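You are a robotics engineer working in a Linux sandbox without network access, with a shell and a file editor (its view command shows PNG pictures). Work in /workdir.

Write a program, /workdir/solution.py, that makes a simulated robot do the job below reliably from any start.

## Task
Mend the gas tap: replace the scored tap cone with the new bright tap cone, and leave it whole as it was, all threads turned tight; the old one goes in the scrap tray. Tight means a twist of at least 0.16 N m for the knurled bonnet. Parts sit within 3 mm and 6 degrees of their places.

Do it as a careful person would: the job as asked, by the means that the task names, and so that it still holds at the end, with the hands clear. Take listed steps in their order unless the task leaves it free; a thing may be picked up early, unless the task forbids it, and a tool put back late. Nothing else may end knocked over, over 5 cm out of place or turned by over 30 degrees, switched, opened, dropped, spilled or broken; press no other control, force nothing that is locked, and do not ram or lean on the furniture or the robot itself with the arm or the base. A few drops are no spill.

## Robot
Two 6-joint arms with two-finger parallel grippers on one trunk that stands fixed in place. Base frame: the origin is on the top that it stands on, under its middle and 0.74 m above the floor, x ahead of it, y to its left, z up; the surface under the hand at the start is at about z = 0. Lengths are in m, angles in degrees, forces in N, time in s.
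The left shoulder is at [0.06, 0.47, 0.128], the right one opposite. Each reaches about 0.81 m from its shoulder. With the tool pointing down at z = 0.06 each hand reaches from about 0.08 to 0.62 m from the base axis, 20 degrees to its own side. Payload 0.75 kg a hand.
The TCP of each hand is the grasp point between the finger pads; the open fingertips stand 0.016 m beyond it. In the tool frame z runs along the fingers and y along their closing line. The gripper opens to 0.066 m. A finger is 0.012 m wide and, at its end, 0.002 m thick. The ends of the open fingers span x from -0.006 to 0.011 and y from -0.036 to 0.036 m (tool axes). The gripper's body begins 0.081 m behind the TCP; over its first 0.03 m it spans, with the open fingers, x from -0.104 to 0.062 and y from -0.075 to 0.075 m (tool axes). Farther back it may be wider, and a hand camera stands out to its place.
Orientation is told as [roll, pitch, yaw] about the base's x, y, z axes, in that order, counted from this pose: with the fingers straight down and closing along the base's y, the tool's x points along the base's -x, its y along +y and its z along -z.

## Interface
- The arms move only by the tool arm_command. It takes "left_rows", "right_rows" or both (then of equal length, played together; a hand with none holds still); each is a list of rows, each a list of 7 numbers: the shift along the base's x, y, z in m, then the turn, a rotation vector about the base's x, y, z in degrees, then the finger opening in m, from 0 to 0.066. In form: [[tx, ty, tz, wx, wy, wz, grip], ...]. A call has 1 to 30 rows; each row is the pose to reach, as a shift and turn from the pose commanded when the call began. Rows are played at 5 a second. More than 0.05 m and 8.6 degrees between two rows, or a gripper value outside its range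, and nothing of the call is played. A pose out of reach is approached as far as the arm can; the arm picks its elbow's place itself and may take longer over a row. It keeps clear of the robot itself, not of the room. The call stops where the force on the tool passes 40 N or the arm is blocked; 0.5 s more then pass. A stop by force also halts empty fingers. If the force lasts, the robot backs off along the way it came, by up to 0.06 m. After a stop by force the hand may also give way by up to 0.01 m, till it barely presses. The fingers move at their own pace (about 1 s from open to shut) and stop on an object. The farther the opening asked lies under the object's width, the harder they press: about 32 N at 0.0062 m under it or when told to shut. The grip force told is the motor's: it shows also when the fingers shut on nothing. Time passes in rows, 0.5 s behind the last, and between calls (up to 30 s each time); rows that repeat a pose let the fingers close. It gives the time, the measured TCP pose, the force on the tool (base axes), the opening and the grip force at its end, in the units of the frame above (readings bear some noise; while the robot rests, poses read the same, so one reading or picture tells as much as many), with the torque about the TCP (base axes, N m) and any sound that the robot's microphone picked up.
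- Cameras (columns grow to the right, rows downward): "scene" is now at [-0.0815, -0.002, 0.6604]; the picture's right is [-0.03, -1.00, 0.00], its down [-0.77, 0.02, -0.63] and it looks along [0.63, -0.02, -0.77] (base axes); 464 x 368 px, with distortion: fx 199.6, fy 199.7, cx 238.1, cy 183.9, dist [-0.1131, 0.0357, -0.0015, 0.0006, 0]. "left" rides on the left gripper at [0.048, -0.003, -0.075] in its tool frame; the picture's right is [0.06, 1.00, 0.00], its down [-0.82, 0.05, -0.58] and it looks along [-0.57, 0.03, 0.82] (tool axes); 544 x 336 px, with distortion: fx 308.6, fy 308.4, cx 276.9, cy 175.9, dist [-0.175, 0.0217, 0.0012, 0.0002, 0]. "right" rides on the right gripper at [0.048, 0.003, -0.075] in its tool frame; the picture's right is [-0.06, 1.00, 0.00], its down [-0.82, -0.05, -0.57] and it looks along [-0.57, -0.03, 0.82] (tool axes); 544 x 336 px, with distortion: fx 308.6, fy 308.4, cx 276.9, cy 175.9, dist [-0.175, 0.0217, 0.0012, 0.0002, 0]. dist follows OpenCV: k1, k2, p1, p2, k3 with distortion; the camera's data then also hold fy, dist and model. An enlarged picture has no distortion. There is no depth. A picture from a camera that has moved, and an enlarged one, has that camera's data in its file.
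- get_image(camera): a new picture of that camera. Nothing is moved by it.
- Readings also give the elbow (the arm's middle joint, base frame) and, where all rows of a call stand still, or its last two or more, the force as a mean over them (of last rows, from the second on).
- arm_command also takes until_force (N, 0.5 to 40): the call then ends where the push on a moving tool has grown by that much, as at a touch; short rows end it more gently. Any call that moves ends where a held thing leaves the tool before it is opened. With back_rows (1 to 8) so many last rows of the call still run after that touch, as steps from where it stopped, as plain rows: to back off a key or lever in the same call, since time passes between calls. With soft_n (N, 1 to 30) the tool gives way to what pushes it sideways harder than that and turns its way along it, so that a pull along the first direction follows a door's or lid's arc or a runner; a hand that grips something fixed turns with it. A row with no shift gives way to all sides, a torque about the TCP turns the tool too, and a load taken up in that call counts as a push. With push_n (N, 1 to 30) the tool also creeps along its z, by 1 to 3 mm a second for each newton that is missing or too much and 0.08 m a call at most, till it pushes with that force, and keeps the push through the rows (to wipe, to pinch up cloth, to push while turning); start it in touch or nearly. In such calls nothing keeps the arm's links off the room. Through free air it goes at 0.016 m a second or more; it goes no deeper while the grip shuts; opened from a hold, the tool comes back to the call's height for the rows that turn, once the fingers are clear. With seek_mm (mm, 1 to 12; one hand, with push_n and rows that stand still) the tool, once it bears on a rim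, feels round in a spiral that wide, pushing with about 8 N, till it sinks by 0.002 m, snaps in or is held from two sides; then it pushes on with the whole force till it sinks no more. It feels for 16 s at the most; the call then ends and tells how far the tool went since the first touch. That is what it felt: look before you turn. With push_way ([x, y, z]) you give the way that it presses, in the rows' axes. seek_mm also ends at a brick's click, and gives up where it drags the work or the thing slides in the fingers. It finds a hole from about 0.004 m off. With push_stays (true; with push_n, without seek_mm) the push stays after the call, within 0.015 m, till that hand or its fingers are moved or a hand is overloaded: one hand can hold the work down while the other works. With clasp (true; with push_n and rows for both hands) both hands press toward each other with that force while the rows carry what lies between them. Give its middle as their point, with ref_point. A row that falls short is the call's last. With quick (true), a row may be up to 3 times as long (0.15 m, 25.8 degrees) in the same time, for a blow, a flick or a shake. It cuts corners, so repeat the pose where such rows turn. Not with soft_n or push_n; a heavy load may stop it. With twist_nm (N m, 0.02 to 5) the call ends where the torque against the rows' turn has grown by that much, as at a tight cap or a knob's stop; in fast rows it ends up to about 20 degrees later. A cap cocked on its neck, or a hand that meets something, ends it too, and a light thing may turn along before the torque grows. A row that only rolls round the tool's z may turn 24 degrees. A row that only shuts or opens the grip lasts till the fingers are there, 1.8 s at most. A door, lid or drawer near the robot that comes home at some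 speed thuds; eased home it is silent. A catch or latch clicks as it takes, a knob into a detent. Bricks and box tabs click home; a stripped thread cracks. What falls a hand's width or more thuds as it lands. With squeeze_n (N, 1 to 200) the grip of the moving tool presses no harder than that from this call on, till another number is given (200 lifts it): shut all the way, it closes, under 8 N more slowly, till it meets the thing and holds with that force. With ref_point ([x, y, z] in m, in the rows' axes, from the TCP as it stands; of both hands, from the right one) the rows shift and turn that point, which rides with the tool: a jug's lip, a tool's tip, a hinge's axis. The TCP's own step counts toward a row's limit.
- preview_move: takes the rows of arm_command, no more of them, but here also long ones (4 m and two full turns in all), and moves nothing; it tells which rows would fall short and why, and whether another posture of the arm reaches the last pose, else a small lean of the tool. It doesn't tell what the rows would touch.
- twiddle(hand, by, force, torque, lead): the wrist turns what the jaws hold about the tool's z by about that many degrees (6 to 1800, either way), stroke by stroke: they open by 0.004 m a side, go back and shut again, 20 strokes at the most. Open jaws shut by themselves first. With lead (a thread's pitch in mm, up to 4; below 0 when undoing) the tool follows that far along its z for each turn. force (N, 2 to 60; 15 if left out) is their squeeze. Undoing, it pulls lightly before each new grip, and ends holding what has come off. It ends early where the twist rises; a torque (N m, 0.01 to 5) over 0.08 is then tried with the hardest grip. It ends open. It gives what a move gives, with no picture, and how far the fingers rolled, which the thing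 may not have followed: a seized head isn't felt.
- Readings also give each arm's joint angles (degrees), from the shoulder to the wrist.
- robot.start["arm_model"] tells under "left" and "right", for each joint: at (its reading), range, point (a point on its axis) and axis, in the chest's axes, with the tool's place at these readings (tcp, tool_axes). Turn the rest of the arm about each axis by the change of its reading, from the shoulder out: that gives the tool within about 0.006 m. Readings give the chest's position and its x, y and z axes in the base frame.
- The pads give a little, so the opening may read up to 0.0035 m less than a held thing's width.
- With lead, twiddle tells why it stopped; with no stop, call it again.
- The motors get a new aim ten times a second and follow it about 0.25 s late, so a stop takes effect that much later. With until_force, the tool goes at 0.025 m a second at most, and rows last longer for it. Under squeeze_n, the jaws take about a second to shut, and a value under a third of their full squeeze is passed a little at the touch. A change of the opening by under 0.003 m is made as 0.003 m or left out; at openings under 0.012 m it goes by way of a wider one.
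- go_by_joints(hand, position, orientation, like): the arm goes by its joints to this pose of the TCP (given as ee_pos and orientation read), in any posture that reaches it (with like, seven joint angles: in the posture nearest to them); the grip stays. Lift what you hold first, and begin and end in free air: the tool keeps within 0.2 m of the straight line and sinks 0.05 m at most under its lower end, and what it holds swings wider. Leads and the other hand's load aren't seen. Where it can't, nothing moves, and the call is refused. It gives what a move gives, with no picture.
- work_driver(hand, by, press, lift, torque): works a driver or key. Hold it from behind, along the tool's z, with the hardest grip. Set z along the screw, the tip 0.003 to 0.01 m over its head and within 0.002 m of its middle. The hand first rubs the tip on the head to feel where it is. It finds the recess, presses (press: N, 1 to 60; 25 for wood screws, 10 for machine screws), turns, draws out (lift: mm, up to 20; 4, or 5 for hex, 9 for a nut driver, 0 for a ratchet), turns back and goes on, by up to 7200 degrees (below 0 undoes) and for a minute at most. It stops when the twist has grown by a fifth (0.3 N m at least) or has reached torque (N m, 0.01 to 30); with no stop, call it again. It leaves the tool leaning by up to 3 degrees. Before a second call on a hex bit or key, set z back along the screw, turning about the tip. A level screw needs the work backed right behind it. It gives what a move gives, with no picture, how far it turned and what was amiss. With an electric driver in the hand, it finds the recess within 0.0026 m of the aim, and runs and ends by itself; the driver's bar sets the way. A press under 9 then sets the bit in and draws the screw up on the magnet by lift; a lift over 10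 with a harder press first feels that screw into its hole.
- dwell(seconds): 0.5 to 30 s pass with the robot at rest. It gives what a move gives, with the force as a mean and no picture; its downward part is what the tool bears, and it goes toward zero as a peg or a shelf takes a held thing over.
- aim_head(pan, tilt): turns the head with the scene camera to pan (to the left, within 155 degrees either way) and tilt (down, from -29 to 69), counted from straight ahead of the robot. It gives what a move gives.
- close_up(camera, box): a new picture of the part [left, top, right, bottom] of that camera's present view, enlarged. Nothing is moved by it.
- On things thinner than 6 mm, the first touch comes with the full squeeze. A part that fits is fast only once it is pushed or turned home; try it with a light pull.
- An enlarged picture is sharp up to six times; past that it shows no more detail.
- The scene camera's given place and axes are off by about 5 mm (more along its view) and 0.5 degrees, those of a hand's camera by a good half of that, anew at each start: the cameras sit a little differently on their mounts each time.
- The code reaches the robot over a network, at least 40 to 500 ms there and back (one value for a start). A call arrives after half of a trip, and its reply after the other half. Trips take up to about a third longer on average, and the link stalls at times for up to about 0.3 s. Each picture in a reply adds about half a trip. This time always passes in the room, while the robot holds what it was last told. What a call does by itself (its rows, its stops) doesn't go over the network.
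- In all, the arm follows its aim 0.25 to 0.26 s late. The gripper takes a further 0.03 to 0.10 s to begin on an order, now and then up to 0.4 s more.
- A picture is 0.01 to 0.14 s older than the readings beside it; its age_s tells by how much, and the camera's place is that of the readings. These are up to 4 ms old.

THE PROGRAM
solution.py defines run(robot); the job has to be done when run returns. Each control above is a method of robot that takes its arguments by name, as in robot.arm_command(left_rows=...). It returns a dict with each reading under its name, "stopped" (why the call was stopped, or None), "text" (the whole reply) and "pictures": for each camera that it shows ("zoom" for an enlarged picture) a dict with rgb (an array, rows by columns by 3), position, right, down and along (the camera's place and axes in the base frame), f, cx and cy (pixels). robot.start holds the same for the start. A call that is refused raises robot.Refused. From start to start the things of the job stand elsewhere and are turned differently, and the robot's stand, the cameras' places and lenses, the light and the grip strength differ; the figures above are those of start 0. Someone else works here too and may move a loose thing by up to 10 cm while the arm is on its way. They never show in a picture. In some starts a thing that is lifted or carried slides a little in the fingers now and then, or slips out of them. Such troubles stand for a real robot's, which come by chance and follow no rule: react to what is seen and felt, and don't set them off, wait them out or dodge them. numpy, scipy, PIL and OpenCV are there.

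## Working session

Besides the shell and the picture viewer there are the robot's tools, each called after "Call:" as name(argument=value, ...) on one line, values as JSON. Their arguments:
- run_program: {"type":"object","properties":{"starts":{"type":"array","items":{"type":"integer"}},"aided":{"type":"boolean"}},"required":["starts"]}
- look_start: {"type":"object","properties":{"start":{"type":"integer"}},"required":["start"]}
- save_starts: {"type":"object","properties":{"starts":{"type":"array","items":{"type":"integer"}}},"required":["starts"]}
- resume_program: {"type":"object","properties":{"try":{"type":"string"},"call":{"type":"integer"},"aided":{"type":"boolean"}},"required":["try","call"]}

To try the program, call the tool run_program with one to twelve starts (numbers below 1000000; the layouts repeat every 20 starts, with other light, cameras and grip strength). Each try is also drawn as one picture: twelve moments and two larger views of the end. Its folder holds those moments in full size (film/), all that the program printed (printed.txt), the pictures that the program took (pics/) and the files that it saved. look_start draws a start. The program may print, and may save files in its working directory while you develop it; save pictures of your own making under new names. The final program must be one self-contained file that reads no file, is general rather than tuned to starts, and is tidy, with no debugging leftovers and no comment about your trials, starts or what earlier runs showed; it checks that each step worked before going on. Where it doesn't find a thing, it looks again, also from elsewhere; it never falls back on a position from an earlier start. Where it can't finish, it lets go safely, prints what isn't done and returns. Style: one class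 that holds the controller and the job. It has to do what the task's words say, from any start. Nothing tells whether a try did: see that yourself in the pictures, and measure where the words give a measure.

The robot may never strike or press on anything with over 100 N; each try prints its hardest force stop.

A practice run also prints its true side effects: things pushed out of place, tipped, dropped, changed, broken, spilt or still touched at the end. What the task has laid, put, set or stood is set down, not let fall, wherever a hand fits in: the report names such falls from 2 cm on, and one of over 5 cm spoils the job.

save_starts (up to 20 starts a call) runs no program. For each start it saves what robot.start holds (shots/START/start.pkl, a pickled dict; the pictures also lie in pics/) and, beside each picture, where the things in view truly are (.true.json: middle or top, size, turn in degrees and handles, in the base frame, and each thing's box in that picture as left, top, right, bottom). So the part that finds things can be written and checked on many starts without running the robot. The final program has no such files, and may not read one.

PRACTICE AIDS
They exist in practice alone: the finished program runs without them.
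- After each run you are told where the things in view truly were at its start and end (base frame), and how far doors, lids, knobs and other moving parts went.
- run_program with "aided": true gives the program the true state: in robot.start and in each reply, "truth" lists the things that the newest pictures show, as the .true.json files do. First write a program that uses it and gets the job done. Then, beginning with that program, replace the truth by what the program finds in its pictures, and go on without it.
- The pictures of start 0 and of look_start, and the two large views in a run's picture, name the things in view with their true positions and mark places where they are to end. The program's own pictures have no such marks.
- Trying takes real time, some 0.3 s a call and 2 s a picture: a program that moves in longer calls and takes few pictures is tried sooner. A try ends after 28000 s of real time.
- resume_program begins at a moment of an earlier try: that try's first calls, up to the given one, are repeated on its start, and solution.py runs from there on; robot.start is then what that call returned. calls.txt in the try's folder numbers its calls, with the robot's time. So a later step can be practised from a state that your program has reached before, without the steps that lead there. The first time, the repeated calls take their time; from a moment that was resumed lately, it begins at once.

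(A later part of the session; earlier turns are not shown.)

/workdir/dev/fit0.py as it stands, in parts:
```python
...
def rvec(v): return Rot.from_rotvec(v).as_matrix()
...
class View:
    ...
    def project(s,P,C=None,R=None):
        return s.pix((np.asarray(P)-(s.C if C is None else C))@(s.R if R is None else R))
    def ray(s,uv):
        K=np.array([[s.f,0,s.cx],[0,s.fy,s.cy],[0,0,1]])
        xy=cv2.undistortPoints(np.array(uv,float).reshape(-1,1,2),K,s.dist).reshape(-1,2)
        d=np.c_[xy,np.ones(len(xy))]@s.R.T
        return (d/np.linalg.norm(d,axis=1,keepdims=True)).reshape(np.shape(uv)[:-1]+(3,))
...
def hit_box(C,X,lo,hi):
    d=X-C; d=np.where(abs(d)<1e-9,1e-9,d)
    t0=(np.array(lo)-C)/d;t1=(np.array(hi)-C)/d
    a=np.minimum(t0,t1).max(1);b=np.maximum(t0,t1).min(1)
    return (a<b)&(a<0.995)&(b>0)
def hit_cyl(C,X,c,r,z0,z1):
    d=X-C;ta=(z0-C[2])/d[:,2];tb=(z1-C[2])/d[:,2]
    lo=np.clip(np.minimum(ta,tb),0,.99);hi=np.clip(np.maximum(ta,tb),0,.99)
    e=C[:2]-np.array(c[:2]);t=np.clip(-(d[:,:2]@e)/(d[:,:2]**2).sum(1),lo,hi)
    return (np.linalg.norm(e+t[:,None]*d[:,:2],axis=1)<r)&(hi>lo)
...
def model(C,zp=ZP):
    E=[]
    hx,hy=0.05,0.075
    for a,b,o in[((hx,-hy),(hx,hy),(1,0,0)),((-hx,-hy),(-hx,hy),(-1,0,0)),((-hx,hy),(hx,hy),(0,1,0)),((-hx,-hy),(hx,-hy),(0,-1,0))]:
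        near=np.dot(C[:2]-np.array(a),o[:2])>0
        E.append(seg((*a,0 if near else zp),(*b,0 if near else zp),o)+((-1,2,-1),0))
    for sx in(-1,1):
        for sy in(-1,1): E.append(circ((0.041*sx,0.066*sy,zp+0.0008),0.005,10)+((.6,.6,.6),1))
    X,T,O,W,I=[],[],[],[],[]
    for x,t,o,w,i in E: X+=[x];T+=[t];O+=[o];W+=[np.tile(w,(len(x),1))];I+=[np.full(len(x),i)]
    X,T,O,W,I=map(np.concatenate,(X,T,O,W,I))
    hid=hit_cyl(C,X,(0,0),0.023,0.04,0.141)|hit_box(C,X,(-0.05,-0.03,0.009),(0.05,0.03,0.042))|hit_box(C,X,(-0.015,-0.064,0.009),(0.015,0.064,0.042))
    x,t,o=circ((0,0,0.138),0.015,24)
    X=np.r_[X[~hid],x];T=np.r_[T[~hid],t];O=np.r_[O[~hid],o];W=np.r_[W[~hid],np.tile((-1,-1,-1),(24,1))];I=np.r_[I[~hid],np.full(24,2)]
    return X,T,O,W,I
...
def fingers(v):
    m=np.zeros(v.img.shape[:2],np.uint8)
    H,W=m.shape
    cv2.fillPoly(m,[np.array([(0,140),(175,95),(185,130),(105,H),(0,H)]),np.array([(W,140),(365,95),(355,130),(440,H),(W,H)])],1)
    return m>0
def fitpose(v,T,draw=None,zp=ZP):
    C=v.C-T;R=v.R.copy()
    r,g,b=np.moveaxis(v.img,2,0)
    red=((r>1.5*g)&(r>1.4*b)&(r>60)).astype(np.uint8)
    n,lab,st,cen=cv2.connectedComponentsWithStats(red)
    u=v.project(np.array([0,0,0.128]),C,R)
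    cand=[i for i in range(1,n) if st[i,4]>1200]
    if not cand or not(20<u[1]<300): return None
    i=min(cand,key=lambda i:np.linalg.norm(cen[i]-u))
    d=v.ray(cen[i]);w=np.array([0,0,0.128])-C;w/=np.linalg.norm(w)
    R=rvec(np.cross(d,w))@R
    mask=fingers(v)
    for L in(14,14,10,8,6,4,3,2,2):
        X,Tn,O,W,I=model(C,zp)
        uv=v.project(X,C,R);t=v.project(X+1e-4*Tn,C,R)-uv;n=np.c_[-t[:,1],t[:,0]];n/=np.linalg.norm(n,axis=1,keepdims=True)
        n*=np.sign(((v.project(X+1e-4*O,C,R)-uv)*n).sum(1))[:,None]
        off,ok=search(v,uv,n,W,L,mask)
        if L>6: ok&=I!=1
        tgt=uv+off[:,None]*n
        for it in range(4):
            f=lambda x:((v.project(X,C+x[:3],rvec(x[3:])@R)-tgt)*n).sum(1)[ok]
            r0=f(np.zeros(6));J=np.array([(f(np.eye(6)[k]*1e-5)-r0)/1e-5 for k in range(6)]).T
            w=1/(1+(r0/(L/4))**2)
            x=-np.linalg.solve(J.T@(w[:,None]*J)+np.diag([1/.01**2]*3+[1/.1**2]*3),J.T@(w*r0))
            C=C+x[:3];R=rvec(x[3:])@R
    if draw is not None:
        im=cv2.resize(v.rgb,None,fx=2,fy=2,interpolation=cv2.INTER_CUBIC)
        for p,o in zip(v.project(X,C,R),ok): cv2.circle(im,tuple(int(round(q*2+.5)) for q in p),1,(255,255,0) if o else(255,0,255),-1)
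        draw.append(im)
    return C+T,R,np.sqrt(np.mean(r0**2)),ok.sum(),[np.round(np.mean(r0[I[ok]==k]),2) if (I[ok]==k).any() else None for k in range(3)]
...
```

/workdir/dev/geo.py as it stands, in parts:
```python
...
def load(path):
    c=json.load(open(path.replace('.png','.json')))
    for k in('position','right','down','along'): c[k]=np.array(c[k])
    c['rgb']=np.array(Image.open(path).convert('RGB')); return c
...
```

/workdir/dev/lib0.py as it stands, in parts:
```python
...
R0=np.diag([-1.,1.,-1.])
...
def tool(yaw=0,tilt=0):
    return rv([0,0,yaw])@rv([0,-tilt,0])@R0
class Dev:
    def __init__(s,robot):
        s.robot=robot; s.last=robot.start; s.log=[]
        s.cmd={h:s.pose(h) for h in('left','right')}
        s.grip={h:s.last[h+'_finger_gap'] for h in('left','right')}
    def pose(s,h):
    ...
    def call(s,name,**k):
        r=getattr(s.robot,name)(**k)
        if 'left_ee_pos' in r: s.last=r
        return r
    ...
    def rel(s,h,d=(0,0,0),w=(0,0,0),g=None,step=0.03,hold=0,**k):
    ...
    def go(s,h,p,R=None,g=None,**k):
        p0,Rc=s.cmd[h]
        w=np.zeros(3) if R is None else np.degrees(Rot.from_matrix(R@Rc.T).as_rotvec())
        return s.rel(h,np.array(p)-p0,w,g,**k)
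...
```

View /tmp/m.png

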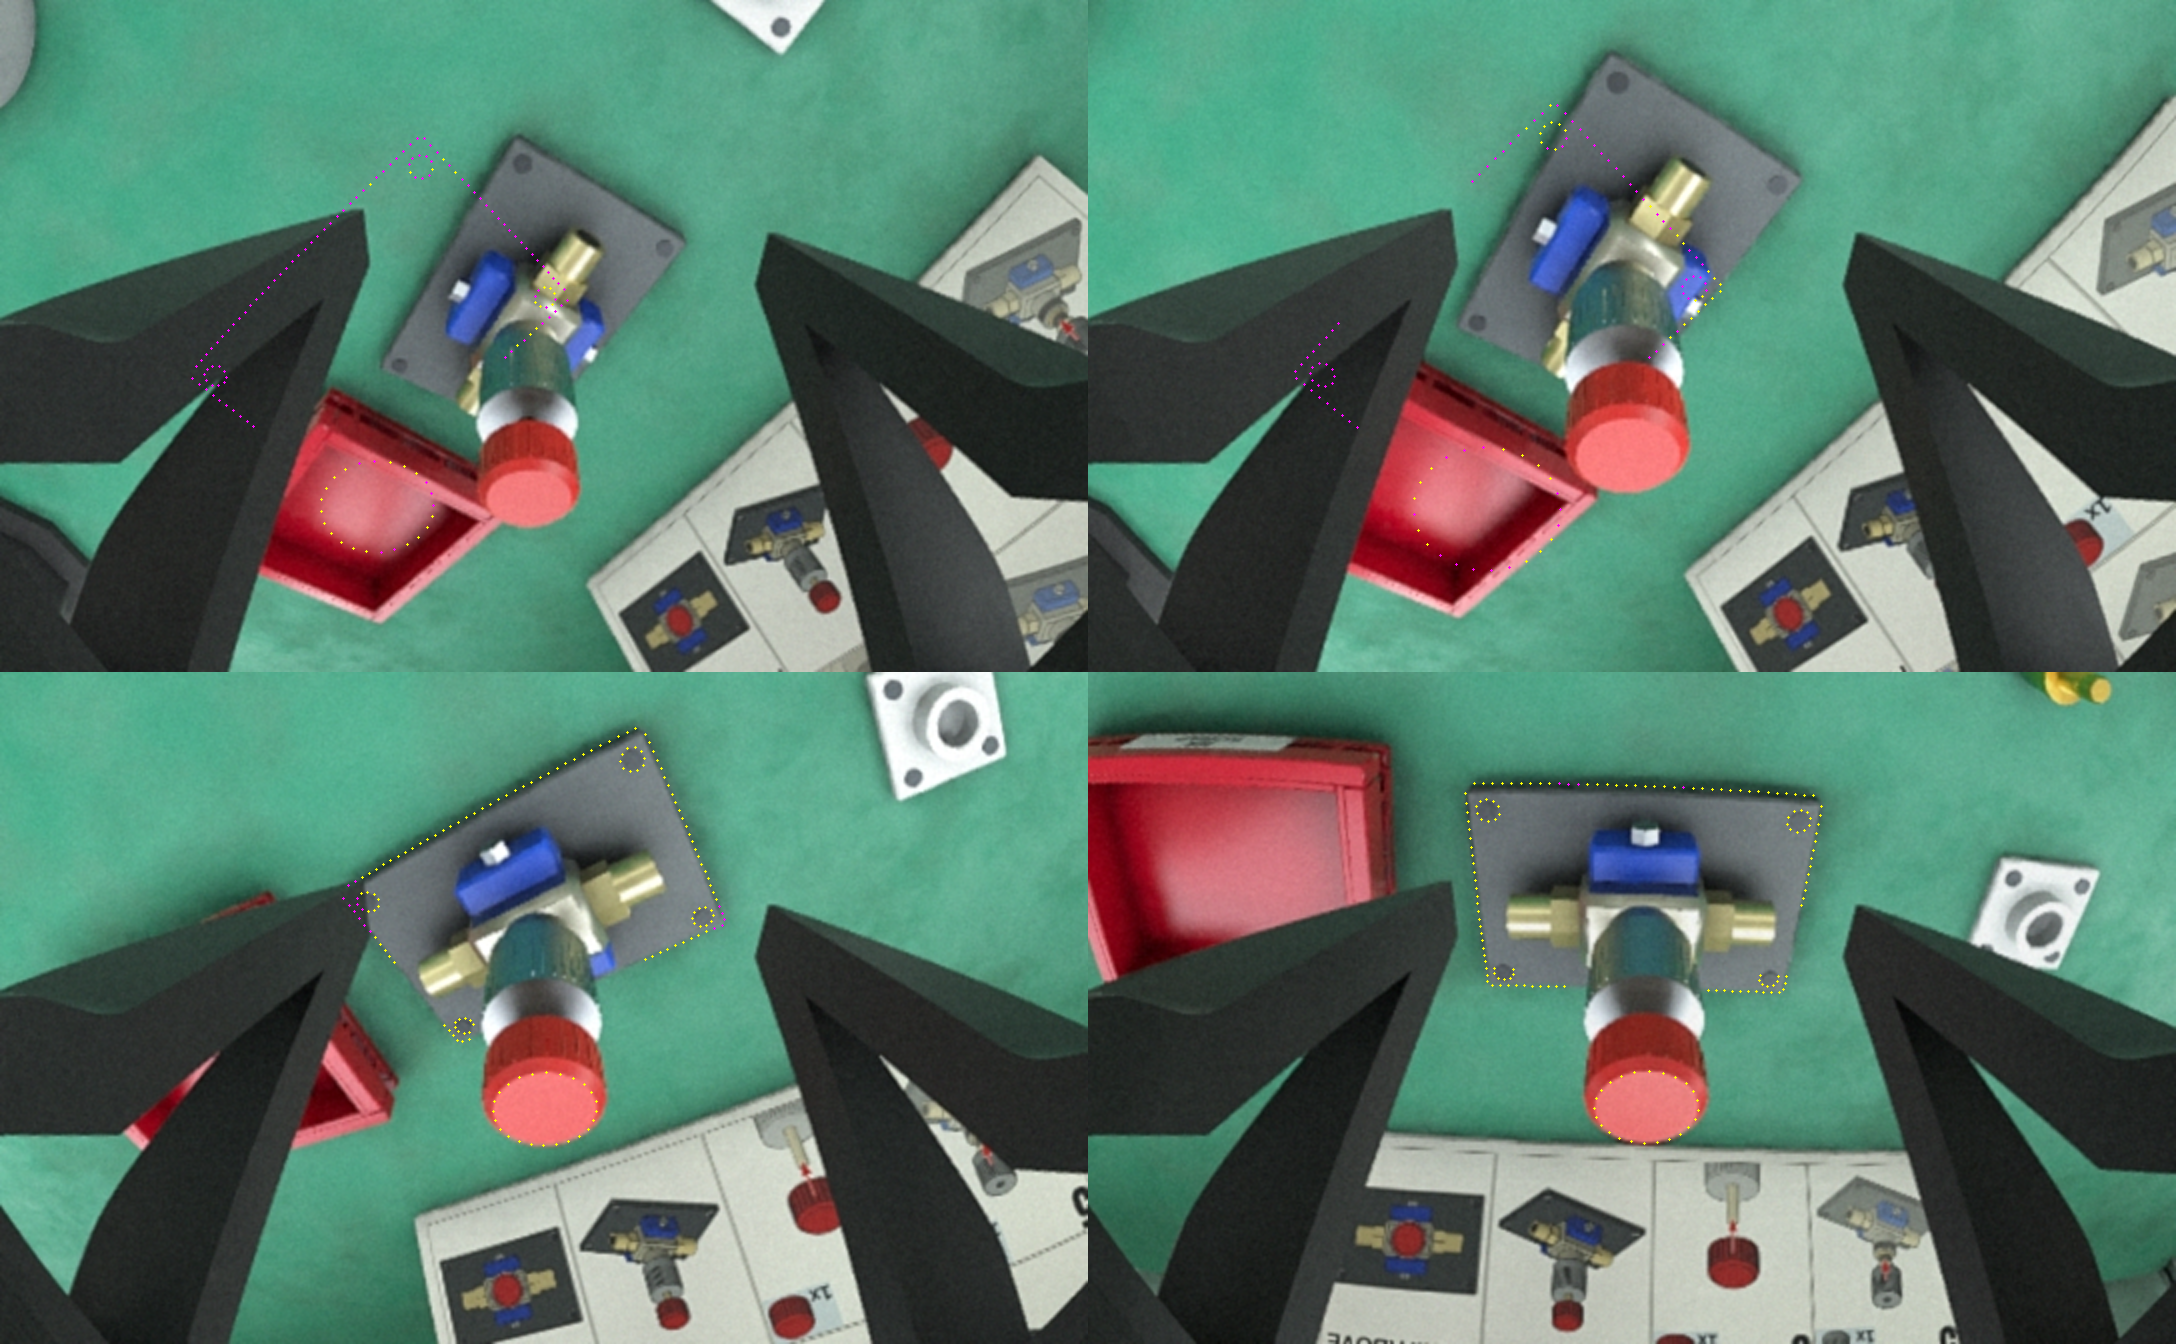

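```bash
cd /workdir/dev; python3 - <<'E'
s=open('fit0.py').read()
a=s.index("    r,g,b=np.moveaxis(v.img,2,0)\n    red=")
b=s.index("    mask=fingers(v)")
s=s[:a]+'''    r,g,b=np.moveaxis(v.img,2,0)+5
    green=((g>1.25*r)&(g>1.05*b))*1.;blue=((b>1.5*r)&(b>1.3*g))*1.;gray=(1-green)*(r<1.2*g)*(1-blue)
    gx,gy=np.meshgrid(np.arange(-.066,.067,.004),np.arange(-.09,.091,.004));G=np.c_[gx.ravel(),gy.ravel(),0*gx.ravel()+.004]
    hid=hit_cyl(C,G,(0,0),0.023,0.04,0.141)|hit_box(C,G,(-0.05,-0.03,0.009),(0.05,0.03,0.042))|hit_box(C,G,(-0.015,-0.064,0.009),(0.015,0.064,0.042))
    G=G[~hid];ins=(abs(G[:,0])<.05)&(abs(G[:,1])<.075)
    B=np.array([[sx*x,y,0.03] for sx in(-1,1) for x in(.027,.032) for y in np.linspace(-.02,.02,9)]);B=B[~hit_cyl(C,B,(0,0),0.02,0.04,0.141)]
    fm=fingers(v);best=(-1e9,)
    for roll in(-6,-3,0,3,6):
        Rr=rvec([0,0,np.radians(roll)])@R;sc=0
        for P,m,wt in((G[ins],gray-green,1),(G[~ins],green-gray,1),(B,blue,6)):
            K=np.zeros(m.shape,np.float32);uv=np.round(v.project(P,C,Rr)).astype(int);k=(uv>=0).all(1)&(uv<m.shape[::-1]).all(1)
            np.add.at(K,(uv[k,1],uv[k,0]),wt)
            sc=sc+cv2.matchTemplate(np.pad(np.float32(m*~fm),50),K,cv2.TM_CCORR)
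        i=np.unravel_index(np.argmax(sc),sc.shape)
        if sc[i]>best[0]: best=(sc[i],Rr,np.array(i[::-1])-50)
    R=best[1];v2=v.R;v.R=R
    d=v.ray(v.project(np.zeros(3),C,R)+best[2]);v.R=v2;w=-C/np.linalg.norm(C)
    R=rvec(np.cross(d,w))@R
'''+s[b:]
s=s.replace("for L in(14,14,10,8,6,4,3,2,2)","for L in(8,8,6,6,4,3,2,2)").replace("0.0008),0.005,10","0.0008),0.0045,10")
open('fit0.py','w').write(s)
E
python3 fit0.py 005_start9 005_start2 005_start16 | cut -c1-130 | awk 'NR<=16 || NR>32' 
```

```text
l 0 dp [ 1.2 -4.1 -0.9] dR [ 1.56 -3.36 -1.02] tool [-4.2 -1.   0.9] [-3.69 -0.32  1.02] rms 0.36 136 [0.07, -0.1, -0.15]
l 1 dp [ 1.2 -4.6 -1.5] dR [ 1.57 -3.38 -1.04] tool [-4.6 -1.3  1.5] [-3.72 -0.32  1.03] rms 0.32 137 [0.07, -0.03, -0.11]
l 2 dp [ 0.7 -5.3 -2.1] dR [ 1.48 -3.34 -0.91] tool [-4.9 -2.   2.1] [-3.63 -0.37  0.91] rms 0.31 117 [0.01, -0.1, -0.18]
l 3 dp [ 0.6 -4.7 -1.6] dR [ 1.55 -3.41 -1.09] tool [-4.5 -1.8  1.5] [-3.77 -0.35  0.96] rms 0.30 136 [0.05, -0.09, -0.09]
l 4 dp [ 1.7 -5.3 -1.5] dR [ 1.13 -3.3  -1.02] tool [-4.1 -3.8  1.5] [-2.63 -2.28  1.03] rms 0.42 136 [0.15, -0.1, -0.21]
l 5 dp [ 1.8 -6.  -1.3] dR [ 0.9  -3.33 -0.65] tool [-1.8 -6.   1.3] [-0.92 -3.33  0.65] rms 0.42 154 [0.12, -0.16, -0.02]
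l 6 dp [ 1.  -4.6 -1.5] dR [ 1.49 -3.35 -1.14] tool [-4.5 -1.4  1.4] [-3.68 -0.39  1.04] rms 0.33 136 [0.08, -0.04, -0.18]
l 7 dp [-0.  -3.5 -1.6] dR [ 1.79 -3.44 -0.93] tool [-3.5 -0.   1.6] [-3.44  1.8   0.89] rms 0.40 120 [0.02, 0.01, -0.23]
l 8 dp [-1.3 -3.2 -1.8] dR [ 1.89 -3.41 -0.61] tool [-3.4  0.6  1.8] [-2.01  3.36  0.54] rms 0.40 132 [0.03, 0.1, -0.24]
l 9 dp [ 0.8 -4.5 -1.6] dR [ 1.56 -3.42 -1.1 ] tool [-4.4 -1.5  1.5] [-3.77 -0.33  1.  ] rms 0.38 137 [0.04, -0.08, -0.14]
l 10 dp [ 0.3 -4.2 -0.6] dR [ 1.55 -3.17 -1.9 ] tool [-3.5 -1.8  1.5] [-2.99 -0.2   2.66] rms 0.42 136 [0.1, -0.26, -0.13]
l 11 dp [-0.9 -4.1 -0.2] dR [ 1.52 -3.05 -2.32] tool [-3.  -2.8  1.1] [-2.68 -0.17  3.13] rms 0.43 109 [0.03, -0.31, -0.08]
l 12 dp [-3.3 -5.  -0.7] dR [ 1.21 -3.03 -2.85] tool [-2.3 -5.3  1.7] [-2.04 -0.42  3.79] rms 0.61 71 [-0.08, -0.2, None]
l 13 dp [-0.1 -4.1 -1.9] dR [ 1.45 -3.5  -2.1 ] tool [-3.5 -2.1  1.9] [-3.76 -0.44  2.1 ] rms 0.42 86 [0.06, -0.34, None]
l 14 dp [ 0.5 -3.8 -2. ] dR [ 1.43 -3.49 -1.79] tool [-3.6 -1.4  2. ] [-3.79 -0.47  1.68] rms 0.37 97 [0.04, -0.11, None]
l 15 dp [ 1.  -4.4 -1.6] dR [ 1.57 -3.38 -1.15] tool [-4.3 -1.4  1.5] [-3.72 -0.31  1.11] rms 0.33 137 [0.09, -0.07, -0.21]
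l 0 dp [ 0.8 -0.  -2. ] dR [ 1.75 -2.15 -1.81] tool [-0.3  0.7  2. ] [-2.67  0.8   1.79] rms 0.27 136 [0.01, -0.03, -0.11]
l 1 dp [ 0.6 -0.3 -2.1] dR [ 1.78 -2.14 -1.77] tool [-0.5  0.5  2.1] [-2.68  0.83  1.74] rms 0.27 136 [0.01, -0.02, -0.07]
l 2 dp [ 0.2 -0.6 -3.1] dR [ 1.76 -2.09 -1.56] tool [-0.6  0.1  3.1] [-2.62  0.83  1.53] rms 0.32 113 [-0.01, 0.01, -0.05]
l 3 dp [ 0.5 -0.2 -2.7] dR [ 1.83 -2.11 -1.83] tool [-0.5  0.4  2.6] [-2.71  0.89  1.72] rms 0.32 136 [0.05, -0.05, -0.15]
l 4 dp [ 0.6 -1.6 -2.9] dR [ 1.38 -2.03 -1.9 ] tool [-1.4 -0.9  2.9] [-2.33 -0.76  1.9 ] rms 0.30 125 [0.08, -0.0, -0.16]
l 5 dp [ 0.2 -2.5 -3.4] dR [ 1.17 -2.26 -1.53] tool [-0.5 -2.5  3.4] [-1.44 -2.08  1.55] rms 0.41 146 [0.06, -0.12, -0.26]
l 6 dp [ 0.5 -0.6 -2.7] dR [ 1.82 -2.09 -1.82] tool [-0.9  0.3  2.7] [-2.7   0.89  1.7 ] rms 0.32 136 [0.0, -0.01, -0.17]
l 7 dp [ 1.1  0.7 -2.6] dR [ 2.02 -2.04 -1.78] tool [0.8 1.1 2.5] [-1.78  2.3   1.71] rms 0.38 117 [0.08, 0.02, -0.23]
l 8 dp [ 3.5  1.9 -3.1] dR [ 1.75 -1.43 -1.32] tool [3.6 1.8 3. ] [-0.09  2.31  1.23] rms 0.34 125 [0.08, 0.17, -0.27]
l 9 dp [ 0.3 -0.4 -2.7] dR [ 1.86 -2.12 -1.8 ] tool [-0.6  0.2  2.7] [-2.75  0.92  1.68] rms 0.32 136 [0.02, -0.03, -0.13]
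l 10 dp [ 0.4  0.4 -3.1] dR [ 1.86 -2.26 -2.55] tool [0.9 0.6 2.9] [-2.15  0.9   3.1 ] rms 0.32 132 [0.05, -0.33, -0.08]
l 11 dp [ 0.2  0.4 -2.7] dR [ 2.   -2.15 -2.86] tool [1.  0.4 2.6] [-1.91  1.07  3.46] rms 0.27 105 [0.04, -0.17, -0.09]
l 12 dp [-1.6  1.4 -2.6] dR [ 2.01 -2.17 -3.4 ] tool [ 2.7 -0.9  1.7] [-1.42  1.08  4.14] rms 0.45 71 [0.04, -0.53, None]
l 13 dp [ 0.1  0.8 -3.4] dR [ 1.49 -2.49 -2.59] tool [0.7 0.5 3.4] [-2.88  0.46  2.57] rms 0.36 89 [0.01, -0.32, None]
l 14 dp [ 0.5  1.2 -3.6] dR [ 1.4  -2.28 -2.34] tool [0.9 1.  3.6] [-2.71  0.45  2.26] rms 0.31 99 [0.02, -0.14, None]
l 15 dp [ 0.4 -0.4 -2.6] dR [ 1.82 -2.16 -1.77] tool [-0.5  0.3  2.6] [-2.71  0.87  1.74] rms 0.30 136 [-0.01, -0.02, -0.11]
r 0 dp [ 1.6 -0.9  2.3] dR [-0.66 -0.4  -0.27] tool [ 0.1 -1.9 -2.3] [0.66 0.39 0.28] rms 0.30 137 [0.05, 0.05, -0.12]
r 1 dp [1.7 0.  1.8] dR [-0.69 -0.44 -0.3 ] tool [-0.8 -1.5 -1.8] [0.71 0.4  0.3 ] rms 0.33 136 [0.02, 0.1, -0.3]
r 2 dp [1.7 0.  1.3] dR [-0.63 -0.48 -0.3 ] tool [-0.8 -1.5 -1.3] [0.72 0.33 0.3 ] rms 0.31 92 [0.03, 0.03, -0.2]
r 3 dp [ 1.4 -0.2  1.6] dR [-0.66 -0.46 -0.28] tool [-0.4 -1.4 -1.6] [0.7  0.36 0.3 ] rms 0.32 136 [0.01, 0.03, -0.15]
r 4 dp [ 1.3 -0.3  1.6] dR [-0.37 -0.36 -0.26] tool [-0.9 -0.9 -1.6] [ 0.51 -0.11  0.26] rms 0.45 118 [0.08, -0.05, -0.34]
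r 5 dp [ 0.8 -0.4  1.9] dR [-0.17 -0.44 -0.22] tool [-0.8 -0.4 -1.9] [ 0.19 -0.43  0.22] rms 0.48 145 [-0.0, -0.03, -0.15]
r 6 dp [ 1.7 -0.   1.3] dR [-0.69 -0.41 -0.27] tool [-0.7 -1.5 -1.3] [0.68 0.42 0.29] rms 0.31 136 [0.0, 0.0, -0.18]
r 7 dp [ 1.7 -0.1  1.5] dR [-0.81 -0.51 -0.22] tool [ 0.1 -1.7 -1.6] [0.48 0.82 0.23] rms 0.35 126 [0.0, 0.06, 0.13]
r 8 dp [ 3.7 -0.9  0.2] dR [-0.35  0.05 -0.32] tool [ 2.7 -2.7 -0.3] [-0.23  0.26  0.33] rms 0.38 126 [0.09, 0.14, -0.31]
r 9 dp [ 1.7 -0.   1.5] dR [-0.68 -0.41 -0.25] tool [-0.7 -1.6 -1.5] [0.67 0.42 0.27] rms 0.34 136 [0.02, 0.06, -0.21]
r 10 dp [ 1.1 -0.8  2. ] dR [-0.6 -0.2 -0.1] tool [-0.3 -1.4 -2. ] [ 0.46  0.44 -0.02] rms 0.37 132 [0.08, -0.1, -0.25]
r 11 dp [ 0.7 -0.7  2. ] dR [-0.7  -0.09  0.07] tool [-0.3 -0.9 -2. ] [ 0.37  0.58 -0.17] rms 0.39 121 [0.1, -0.27, -0.07]
r 12 dp [-0.5 -0.5  0.4] dR [-0.3  -0.49  0.11] tool [ 0.5  0.2 -0.6] [ 0.5   0.04 -0.3 ] rms 0.52 86 [0.04, -0.17, None]
r 13 dp [ 1.  -0.3  2.4] dR [-0.82 -0.24  0.08] tool [-0.2 -1.  -2.4] [ 0.59  0.62 -0.08] rms 0.45 96 [0.03, -0.28, None]
r 14 dp [ 1.3 -0.6  1.6] dR [-0.61 -0.37 -0.11] tool [-0.  -1.4 -1.6] [0.61 0.37 0.12] rms 0.35 113 [0.04, -0.14, -0.01]
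r 15 dp [ 1.3 -0.3  1.6] dR [-0.68 -0.47 -0.32] tool [-0.3 -1.3 -1.6] [0.73 0.39 0.34] rms 0.33 136 [0.02, 0.03, -0.13]
l 0 dp [-1.4  1.3  0.7] dR [-1.06  1.65 -2.95] tool [ 1.8 -0.7 -0.7] [ 1.94 -0.11  2.96] rms 0.33 128 [0.04, -0.09, -0.14]
l 1 dp [-1.   1.3  0.4] dR [-1.04  1.59 -3.07] tool [ 1.7 -0.3 -0.4] [ 1.88 -0.13  3.09] rms 0.33 129 [0.07, -0.08, -0.05]
l 2 dp [-0.3  1.3 -0. ] dR [-1.05  1.56 -3.39] tool [1.3 0.3 0. ] [ 1.85 -0.14  3.41] rms 0.37 111 [0.06, -0.02, -0.2]
l 3 dp [-0.7  1.3  0.3] dR [-1.11  1.72 -3.08] tool [ 1.5 -0.  -0.3] [ 1.93 -0.11  3.15] rms 0.35 119 [0.02, -0.0, -0.12]
l 4 dp [0.2 1.5 0. ] dR [-0.84  1.84 -3.22] tool [ 0.7  1.4 -0. ] [1.68 1.14 3.22] rms 0.45 116 [0.05, -0.15, 0.12]
l 6 dp [-0.8  1.4  0.3] dR [-1.09  1.7  -3.03] tool [ 1.6 -0.1 -0.2] [ 1.9  -0.12  3.1 ] rms 0.35 116 [0.0, -0.12, -0.18]
l 7 dp [-0.8  0.7 -0.1] dR [-1.17  1.67 -3.28] tool [ 0.7 -0.9  0.2] [ 1.6  -1.13  3.33] rms 0.38 121 [0.07, -0.1, -0.08]
l 9 dp [-0.9  0.8  0.3] dR [-1.11  1.71 -3.02] tool [ 1.1 -0.4 -0.2] [ 1.92 -0.13  3.1 ] rms 0.38 119 [0.01, 0.01, -0.09]
l 10 dp [-0.6  1.1  0.5] dR [-0.66  1.1  -2.5 ] tool [ 1.1 -0.  -0.8] [ 1.81 -0.02  2.15] rms 0.40 115 [0.08, -0.34, 0.01]
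l 11 dp [-0.4  1.4  0.2] dR [-0.6   0.85 -2.17] tool [ 1.3  0.3 -0.5] [ 1.56 -0.1   1.83] rms 0.47 99 [0.14, -0.26, 0.01]
l 12 dp [1.2 2.2 0.4] dR [-0.21  0.56 -2.16] tool [ 1.2  2.1 -0.9] [1.3  0.12 1.82] rms 0.63 74 [0.0, -0.48, None]
l 13 dp [-1.6  0.8 -0.7] dR [-1.11  1.25 -2.44] tool [ 1.4 -1.   0.7] [ 1.61 -0.35  2.46] rms 0.41 80 [0.04, -0.45, None]
l 14 dp [-1.   1.   0.4] dR [-1.12  1.71 -2.65] tool [ 1.4 -0.5 -0.3] [ 1.98 -0.14  2.69] rms 0.46 98 [0.04, -0.25, 0.01]
l 15 dp [-1.   1.2  0.4] dR [-1.01  1.61 -3.11] tool [ 1.5 -0.3 -0.4] [ 1.88 -0.08  3.13] rms 0.36 126 [0.05, -0.04, -0.16]
r 0 dp [-5.6  6.1 -0.5] dR [ 0.9  -1.75  2.14] tool [-2.   8.   0.6] [ 0.98 -1.68 -2.16] rms 0.27 137 [0.1, -0.14, -0.16]
r 1 dp [-5.4  6.4 -0.9] dR [ 0.91 -1.72  2.22] tool [-2.5  8.   1. ] [ 0.96 -1.67 -2.24] rms 0.29 137 [0.08, -0.12, -0.18]
r 2 dp [-5.6  6.9 -1.3] dR [ 0.95 -1.8   2.04] tool [-2.8  8.4  1.4] [ 0.99 -1.74 -2.07] rms 0.27 116 [0.06, -0.12, -0.1]
r 3 dp [-5.4  6.6 -1.1] dR [ 0.9  -1.67  2.07] tool [-2.7  8.1  1.2] [ 0.98 -1.64 -2.07] rms 0.24 134 [0.05, -0.07, -0.08]
r 4 dp [-4.2  8.8 -0.8] dR [ 1.   -1.78  2.07] tool [-0.3  9.7  0.9] [-0.08 -2.02 -2.09] rms 0.37 133 [0.07, -0.15, -0.17]
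r 5 dp [-1.6  9.5 -1. ] dR [ 0.99 -1.79  2.08] tool [2.  9.5 1. ] [-1.08 -1.74 -2.07] rms 0.45 149 [0.02, -0.19, -0.1]
r 6 dp [-5.7  6.5 -1. ] dR [ 0.94 -1.71  2.14] tool [-2.4  8.3  1.1] [ 0.99 -1.69 -2.13] rms 0.27 133 [0.07, -0.16, -0.03]
r 7 dp [-6.2  3.9 -1.3] dR [ 0.68 -1.75  2.1 ] tool [-3.5  6.3  1.4] [ 1.71 -0.73 -2.12] rms 0.32 117 [0.01, -0.06, 0.09]
r 8 dp [-4.3  0.4 -2.1] dR [ 0.83 -1.24  2.07] tool [-2.3  3.6  2.2] [ 1.47 -0.11 -2.08] rms 0.41 128 [0.02, 0.04, -0.11]
r 9 dp [-5.6  7.  -1.1] dR [ 0.88 -1.72  2.1 ] tool [-2.9  8.5  1.1] [ 1.04 -1.64 -2.1 ] rms 0.23 134 [0.05, -0.17, -0.07]
r 10 dp [-5.6  6.4  0.9] dR [ 0.61 -1.99  2.33] tool [-2.5  8.2 -0.2] [ 0.76 -1.56 -2.6 ] rms 0.33 132 [0.09, -0.29, -0.17]
r 11 dp [-6.1  6.6  0.9] dR [ 0.55 -1.97  2.32] tool [-2.4  8.7 -0.2] [ 0.69 -1.5  -2.62] rms 0.31 111 [0.04, -0.4, -0.1]
r 12 dp [-6.6  6.7  0. ] dR [ 0.76 -2.29  2.44] tool [-1.9  9.2  0.8] [ 0.55 -1.85 -2.84] rms 0.40 71 [0.0, -0.49, None]
r 13 dp [-6.4  6.5 -0.8] dR [ 0.73 -1.89  2.46] tool [-2.   8.9  0.9] [ 1.19 -1.6  -2.48] rms 0.33 84 [0.03, -0.39, None]
r 14 dp [-6.5  6.2 -1.1] dR [ 0.86 -1.92  2.37] tool [-1.7  8.8  1.1] [ 1.23 -1.73 -2.35] rms 0.36 91 [0.07, -0.22, 0.13]
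r 15 dp [-5.6  6.5 -0.8] dR [ 0.94 -1.71  2.16] tool [-2.5  8.2  0.9] [ 0.99 -1.68 -2.16] rms 0.23 134 [0.05, -0.1, -0.04]
```

```bash
cd /workdir/dev; cat > errfit.py <<'E'
import pickle,numpy as np
from fit0 import *
from scipy.optimize import least_squares
np.set_printoptions(suppress=True,linewidth=200,precision=2)
D=pickle.load(open('cal.pkl','rb'))
IDX=[0,1,3,4,5,6]
def chain(am,q,chest=np.array([0,0,0.128])):
    R=np.eye(3);t=chest.copy();out=[]
    for i in IDX:
        a=np.array(am['axis'][i]);p=np.array(am['point'][i])
        out.append((R@a,R@p+t))
        Q=rvec(a*np.radians(q[i]-am['at'][i]));t=t+R@(p-Q@p);R=R@Q
        out[-1]+=(R.copy(),)
    return out,R@np.array(am['tcp'])+t,R@np.array(am['tool_axes']).T
for key in sorted({(d['run'],d['h']) for d in D}):
    S=[d for d in D if (d['run'],d['h'])==key and d['rms']<0.5 and d['tag'] not in('12',)]
    h=key[1];am=S[0]['am'][h]
    for mode in 'ABC':
        def res(x,pri=True):
            r=[]
            for d in S:
                ch,tcp,Rt=chain(am,d['read'][h+'_joint angles'])
                C,R=d['v'];p=np.array(d['read'][h+'_ee_pos'])
                C=C+Rt@x[6:9]*1e-3;R=rvec(Rt@np.radians(x[9:12]))@R
                if mode=='B':
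                    L=ch[4][2];Q=rvec(L@np.radians(x[15:18]));C=p+Q@(C-p)+L@x[12:15]*1e-3;R=Q@R
                if mode=='C':
                    C=C+x[12:15]*1e-3
                for k in range(5,-1,-1):
                    a,o,_=ch[k];Q=rvec(a*np.radians(x[k]));C=o+Q@(C-o);R=Q@R
                P=np.array([0.03,0,0.12]) # point in camera frame
                r+=[(C+R@P*[0,1,1]-d['C']-d['R']@P*[0,1,1])*1e3,np.degrees(Rot.from_matrix(R@d['R'].T).as_rotvec())*3]
            r=np.concatenate(r)
            return np.r_[r,x/np.array([3]*6+[3]*3+[.4]*3+[8]*3+[3]*3)*.3] if pri else r.reshape(-1,6)
        x=least_squares(res,np.zeros(18)).x;r=res(x,False)
        print(key,mode,'rms mm',np.sqrt((r[:,:3]**2).mean(0)),'deg',np.sqrt((r[:,3:]**2).mean(0))/3,'dq',x[:6],'cam',x[6:12],'x',x[12:] if mode!='A' else '')
print(max(np.linalg.norm(chain(d['am'][d['h']],d['read'][d['h']+'_joint angles'])[1]-d['read'][d['h']+'_ee_pos']) for d in D))
E
python3 errfit.py
```

```text
('005_start16', 'left') A rms mm [0.43 0.2  0.42] deg [0.03 0.13 0.04] dq [-0.75 -0.39  0.36  1.97  0.13 -3.53] cam [-0.28  0.12  1.66 -0.04 -0.1   0.05] x 
('005_start16', 'left') B rms mm [0.43 0.23 0.31] deg [0.04 0.12 0.04] dq [-0.41  0.15 -0.13  1.95  0.14 -2.15] cam [-0.73 -0.09 -0.1  -0.1   0.    0.03] x [ 1.4   3.31  0.72 -0.21 -0.01 -1.08]
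('005_start16', 'left') C rms mm [0.4  0.23 0.32] deg [0.03 0.12 0.04] dq [-0.38 -0.1   0.18  2.   -0.07 -3.17] cam [-0.88 -0.53  1.33 -0.07 -0.03  0.06] x [2.32 3.65 1.38 0.   0.   0.  ]
('005_start16', 'right') A rms mm [0.44 0.34 0.55] deg [0.11 0.1  0.05] dq [ 0.76 -0.23  0.44 -0.97 -1.53 -1.2 ] cam [ 1.16  6.1   0.61  0.04 -0.37 -0.1 ] x 
('005_start16', 'right') B rms mm [0.44 0.26 0.43] deg [0.1  0.11 0.05] dq [ 0.39  0.63 -0.43 -0.99 -0.49 -0.89] cam [ 1.1   5.85 -0.17 -0.01 -0.31 -0.09] x [-2.64  1.51  1.17  0.8  -0.74  0.69]
('005_start16', 'right') C rms mm [0.43 0.29 0.21] deg [0.1  0.11 0.05] dq [ 0.43  0.43  0.03 -0.98 -1.82 -1.53] cam [ 0.62  5.5   1.68  0.02 -0.33 -0.1 ] x [-4.5  -1.4   3.88  0.    0.    0.  ]
('005_start2', 'left') A rms mm [0.71 0.36 0.41] deg [0.16 0.18 0.08] dq [ 0.76  1.11 -0.54 -2.6   0.12 -1.16] cam [ 2.05 -2.   -3.76 -0.04  0.04  0.06] x 
('005_start2', 'left') B rms mm [0.64 0.38 0.37] deg [0.16 0.17 0.07] dq [ 0.67  0.51 -0.04 -2.64 -0.01 -0.29] cam [ 2.14 -1.96 -0.16 -0.02 -0.    0.04] x [-0.01 -2.06  1.08  0.23  0.17 -0.98]
('005_start2', 'left') C rms mm [0.6  0.39 0.34] deg [0.17 0.16 0.08] dq [ 1.04  0.76  0.01 -2.6   0.01 -0.86] cam [ 2.34 -2.42  0.   -0.05 -0.02  0.08] x [ 3.38 -0.56  3.47  0.    0.    0.  ]
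('005_start2', 'right') A rms mm [0.49 0.37 0.38] deg [0.16 0.13 0.06] dq [ 0.12  0.53 -0.43 -0.64  0.23  0.4 ] cam [ 0.98 -0.26 -3.11 -0.01  0.05  0.03] x 
('005_start2', 'right') B rms mm [0.47 0.36 0.38] deg [0.16 0.13 0.05] dq [-0.06  0.47 -0.36 -0.88  0.16  0.09] cam [ 1.01 -0.33 -0.38  0.    0.06  0.03] x [-0.68  2.06  2.72  0.22  0.14 -0.18]
('005_start2', 'right') C rms mm [0.49 0.37 0.36] deg [0.16 0.13 0.06] dq [ 0.23  0.59 -0.34 -0.63  0.08  0.5 ] cam [ 0.94 -0.07 -2.15 -0.    0.05  0.04] x [ 0.69 -0.7   1.85  0.    0.    0.  ]
('005_start9', 'left') A rms mm [0.35 0.17 0.21] deg [0.05 0.08 0.04] dq [ 1.47  0.25  0.25 -3.62 -1.08  0.44] cam [-1.58 -2.33 -1.8  -0.1   0.26  0.02] x 
('005_start9', 'left') B rms mm [0.35 0.16 0.21] deg [0.05 0.08 0.04] dq [ 1.49  0.22  0.28 -3.62 -0.78  0.72] cam [-1.58 -2.35 -0.21 -0.1   0.26  0.01] x [ 0.84 -0.83  1.51 -0.23 -0.18 -0.26]
('005_start9', 'left') C rms mm [0.31 0.14 0.22] deg [0.05 0.09 0.04] dq [ 1.37  0.23  0.48 -3.63 -1.29  0.37] cam [-1.59 -2.13  0.3  -0.09  0.26  0.03] x [-0.72 -0.55  3.23  0.    0.    0.  ]
('005_start9', 'right') A rms mm [0.58 0.39 0.36] deg [0.12 0.16 0.06] dq [-1.13  0.4  -0.54  1.32  2.12  1.96] cam [ 4.4   1.46 -4.91 -0.08 -0.13  0.01] x 
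('005_start9', 'right') B rms mm [0.57 0.4  0.37] deg [0.12 0.15 0.04] dq [-0.88  0.21 -0.36  1.2   1.35  1.4 ] cam [ 4.49  1.66 -0.54 -0.03 -0.16 -0.01] x [ 0.37 -2.35  3.87 -0.54  0.61 -0.84]
('005_start9', 'right') C rms mm [0.48 0.4  0.38] deg [0.12 0.14 0.06] dq [-0.51  0.33 -0.22  1.37  1.88  2.57] cam [ 4.52  2.49 -2.59 -0.04 -0.16  0.  ] x [ 5.47 -2.4   3.48  0.    0.    0.  ]
0.0008609978819995871
```

```bash
cd /workdir/dev; cat > kin.py <<'E'
import numpy as np
from scipy.spatial.transform import Rotation as Rot
np.set_printoptions(suppress=True,linewidth=200,precision=2)
IDX=[0,1,3,4,5,6];R0=np.diag([-1.,1.,-1.])
def rvec(v): return Rot.from_rotvec(v).as_matrix()
def fk(am,q):
    R=np.eye(3);t=np.array([0,0,0.128]);A=[];P=[]
    for k,i in enumerate(IDX):
        a=np.array(am['axis'][i]);a=a/np.linalg.norm(a);p=np.array(am['point'][i])
        A.append(R@a);P.append(R@p+t)
        Q=rvec(a*(q[k]-np.radians(am['at'][i])));t=t+R@(p-Q@p);R=R@Q
    p=R@np.array(am['tcp'])+t;A=np.array(A)
    return p,R@np.array(am['tool_axes']).T,np.vstack([np.cross(A,p-np.array(P)).T,A.T])
def ik(am,p,R,q):
    q=q.copy()
    for _ in range(30):
        a,b,J=fk(am,q);q+=np.linalg.solve(J,np.r_[p-a,Rot.from_matrix(R@b.T).as_rotvec()])
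    return q
def readq(r,h): return np.radians(np.array(r[h+'_joint angles'])[IDX])
def readR(r,h): return Rot.from_euler('xyz',r[h+'_orientation'],degrees=True).as_matrix()@R0
E
python3 - <<'E'
from kin import *
import pickle
for run in ['005_start9','005_start2']:
  log=pickle.load(open(f'../runs/{run}/log.pkl','rb'));prev=None
  for e in log[1:17]:
    h=e['cam'];am=log[0]['arm_model'][h];r=e['read'];q=readq(r,h)
    qm=ik(am,np.array(r[h+'_ee_pos']),readR(r,h),q);qc=ik(am,*e['cmd'],q)
    J=fk(am,q)[2]
    print(e['tag'].rjust(2),'move',np.degrees(qc-prev).round(0) if prev is not None else '','err',np.degrees(qm-qc),'tau',J.T@np.r_[r[h+'_wrist_force'],r[h+'_moment']]);prev=qc
E
```

```text
 0 move  err [-0.5  -0.78  1.19  0.8  -0.31 -0.18] tau [0.07 0.66 2.4  0.13 1.31 0.05]
 1 move [ 0.  8. -9.  0.  0.  0.] err [-0.33 -0.69  0.97  0.8  -0.08 -0.1 ] tau [-0.24  0.1   1.97 -0.06  1.5   0.01]
 2 move [  0.   7. -11.   0.   4.   0.] err [-0.17 -0.55  1.31  0.7  -0.56  0.  ] tau [0.45 1.41 3.01 0.19 1.82 0.01]
 3 move [-0. -7. 11. -0. -4. -0.] err [-0.17  1.76 -0.24  0.7   0.48 -0.04] tau [-0.14 -0.26 -2.59 -0.   -1.9   0.  ]
 4 move [ 5.  3. -4.  0.  2. 35.] err [-0.18 -0.64  0.7   0.25 -0.23 -0.24] tau [ 0.13  0.53  2.23  0.01  1.6  -0.05]
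 5 move [  3.   8. -14.   0.   5.  33.] err [ 0.06 -0.31  0.55 -0.41 -0.3  -0.27] tau [-0.28  1.49  3.02 -0.02  2.04 -0.05]
 6 move [ -8. -11.  18.  -0.  -7. -68.] err [-0.04  1.68 -0.42  0.71  0.43  0.29] tau [ 0.09 -0.33 -2.48  0.01 -1.96  0.02]
 7 move [ -5.   3.  -4.  -0.   2. -35.] err [-0.13 -0.41  0.64  1.13  0.43  0.14] tau [-0.35  0.69  2.16 -0.1   1.51  0.06]
 8 move [ -3.   8. -14.  -0.   5. -33.] err [-0.23  0.89 -1.71  1.04  2.03  0.15] tau [ 0.23  1.83  3.23  0.05  2.1  -0.01]
 9 move [  8. -11.  18.   0.  -7.  68.] err [-0.6   1.4  -0.14  0.98  0.36 -0.66] tau [-0.14 -0.37 -2.78 -0.04 -1.98 -0.04]
10 move [ -0. -17.  30.   0. -27.  -0.] err [-0.45  1.19 -0.64  1.08  1.06 -0.78] tau [-0.12 -0.09 -2.22  0.01 -1.33  0.04]
11 move [-0.  3.  7.  0. -9. -0.] err [-0.49 -0.87 -0.28  1.18  1.06 -0.93] tau [-0.   -1.42 -1.41  0.07 -0.2   0.04]
12 move [ -0.   2.   9.   0. -16.  -0.] err [-0.52 -1.28  0.52  1.51  0.47 -1.56] tau [ 0.01 -1.01 -1.12  0.05 -0.2   0.02]
13 move [  0.  14. -29.  -0.  35.   0.] err [-0.37 -1.    1.03  1.04  0.08 -0.74] tau [ 0.28  0.34  2.3   0.15  1.42 -0.  ]
14 move [ 0. -2. -5. -0.  7.  0.] err [-0.45  0.92  1.31  1.   -0.42 -0.6 ] tau [-0.08  1.49  1.03  0.04 -0.16  0.01]
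15 move [  0.   1. -11.  -0.  10.   0.] err [-0.41 -0.43  1.6   1.   -0.47 -0.29] tau [-0.17  1.04  2.22 -0.04  1.14 -0.01]
 0 move  err [-0.51 -0.55  0.04  1.1   0.71 -0.08] tau [-0.58  0.98  3.02 -0.24  1.8   0.01]
 1 move [  0.   9. -10.   0.   1.   0.] err [-0.44 -0.46  0.09  1.1   0.67 -0.19] tau [0.29 1.44 3.59 0.12 2.32 0.03]
 2 move [  0.   8. -14.   0.   6.   0.] err [-0.44 -0.54  0.43  1.11  0.41 -0.19] tau [-0.08  1.69  3.71 -0.02  2.79  0.03]
 3 move [-0. -8. 14. -0. -6. -0.] err [-0.46  1.7  -0.7   1.09  1.   -0.31] tau [-0.2   0.05 -2.95 -0.04 -2.6  -0.02]
 4 move [ 5.  3. -5.  0.  2. 35.] err [-0.36 -1.09  1.14  0.69 -0.28 -0.33] tau [-0.03  1.29  3.31 -0.06  2.29 -0.02]
 5 move [  3.  10. -18.   0.   8.  33.] err [-0.01 -1.67  2.47  0.01 -1.33 -0.14] tau [-0.25  1.17  2.83 -0.07  2.49 -0.04]
 6 move [ -8. -14.  23.  -0. -10. -68.] err [-0.19  1.73 -0.61  1.    0.98  0.06] tau [-0.2  -0.71 -3.24 -0.04 -2.42  0.  ]
 7 move [ -5.   3.  -5.  -0.   2. -35.] err [-0.44 -0.2  -0.19  1.4   1.36 -0.22] tau [-0.26  1.37  3.31 -0.19  2.26  0.04]
 8 move [ -3.  10. -18.  -0.   8. -33.] err [-0.27  2.05 -4.26  1.11  4.26  0.21] tau [0.14 2.05 3.56 0.08 3.06 0.  ]
 9 move [  8. -14.  23.   0. -10.  68.] err [-0.58  1.66 -0.56  1.18  1.11 -0.52] tau [-0.4  -0.48 -2.97 -0.11 -2.29 -0.03]
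10 move [ -0. -19.  33.   0. -29.  -0.] err [-0.61  1.15 -0.88  1.53  1.55 -1.06] tau [-0.37 -0.7  -2.95 -0.05 -1.63  0.02]
11 move [ 0.  2.  7.  0. -9. -0.] err [-0.57 -1.18 -0.36  1.56  1.27 -1.25] tau [-0.16 -1.38 -1.52 -0.04 -0.33  0.01]
12 move [ -0.   2.   9.   0. -16.  -0.] err [-0.65 -1.48 -0.06  2.1   1.07 -2.05] tau [-0.11 -1.31 -1.38  0.05 -0.33  0.06]
13 move [  0.  14. -31.  -0.  36.   0.] err [-0.64 -1.17  1.15  1.23  0.24 -0.87] tau [-0.08  0.94  3.21 -0.09  1.89  0.02]
14 move [-0. -2. -5.  0.  7.  0.] err [-0.58  0.3   1.04  1.3   0.17 -0.58] tau [-0.37  1.64  1.91 -0.2   0.58 -0.  ]
15 move [  0.   2. -13.   0.  11.   0.] err [-0.55 -0.63  0.59  1.2   0.25 -0.3 ] tau [ 0.15  1.15  3.39 -0.04  2.27 -0.03]
```

```bash
cd /workdir; sed -i "s/s.grip={h:s.last\[h+'_finger_gap'\] for/s.grip={h:min(0.066,max(0,s.last[h+'_finger_gap'])) for/" dev/lib0.py; cat > dev/e3.py <<'E'
def run(robot):
    d=Dev(robot); h='left'; out=[]
    d.cmd={k:(d.cmd[k][0],R0.copy()) for k in d.cmd}
    def rec(tag): out.append((tag,{k:v for k,v in d.last.items() if k not in('pictures','truth')},d.cmd[h]))
    rec('start')
    d.go('right',[0.22,-0.33,0.26])
    d.go(h,[0.27,0.10,0.17],tool(-60)); rec('go')
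    for sgn in(-1,1):
        d.rel(h,[0,0,0.06*sgn],step=0.02); rec('z%+d'%sgn)
        for i in range(4): d.rel(h); rec('still1')
        for i in range(3): d.rel(h,hold=9); rec('still10')
    for sgn in(-1,1):
        d.rel(h,[0,0,0.06*sgn],step=0.02); rec('z%+d'%sgn)
        for i in range(3): d.call('dwell',seconds=2); rec('dwell2')
        for i in range(2): d.rel(h,hold=9); rec('still10')
    for sgn in(-1,1):
        d.rel(h,[0,0,0.06*sgn],step=0.02,hold=15); rec('z%+d hold15'%sgn)
        d.rel(h,hold=9); rec('still10')
    for sgn in(-1,1):
        d.rel(h,[0,0,0.06*sgn],step=0.004); rec('z%+d slow'%sgn)
        d.rel(h,hold=9); rec('still10')
    for i in range(14): d.rel(h,[0,0,-0.004]); rec('z-4')
    pickle.dump((robot.start['arm_model'],out),open('log.pkl','wb'))
E
cat dev/lib0.py dev/e3.py > solution.py
```

```text
(no output)
```

Call:
run_program(starts=[9])

```text
start 9: the program ran to its end; ended at 104 s after 52 calls; force stops 0; side effects: none; picture: runs/006_start9/film.png
truly, at the start (base frame, m): bright tap cone middle [0.212, 0.16, 0.024], turned 60.0 degrees; knurled bonnet middle [0.33, 0.0, 0.079], turned -90.0 degrees; tap knob middle [0.33, 0.0, 0.127], turned -90.0 degrees; scrap tray top [0.316, -0.194, 0.006], turned -97.0 degrees; scrap tray middle [0.316, -0.194, 0.018], turned -97.0 degrees; leaflet middle [0.605, 0.013, 0.133], turned -92.0 degrees
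truly, at the end (base frame, m): bright tap cone middle [0.212, 0.16, 0.024], turned 60.0 degrees; tap spindle middle [0.33, 0.0, 0.106], turned -90.0 degrees; knurled bonnet middle [0.33, 0.0, 0.079], turned -90.0 degrees; tap knob middle [0.33, 0.0, 0.127], turned -90.0 degrees; scrap tray top [0.316, -0.194, 0.006], turned -97.0 degrees; scrap tray middle [0.316, -0.194, 0.018], turned -97.0 degrees; leaflet middle [0.605, 0.013, 0.133], turned -92.0 degrees
```

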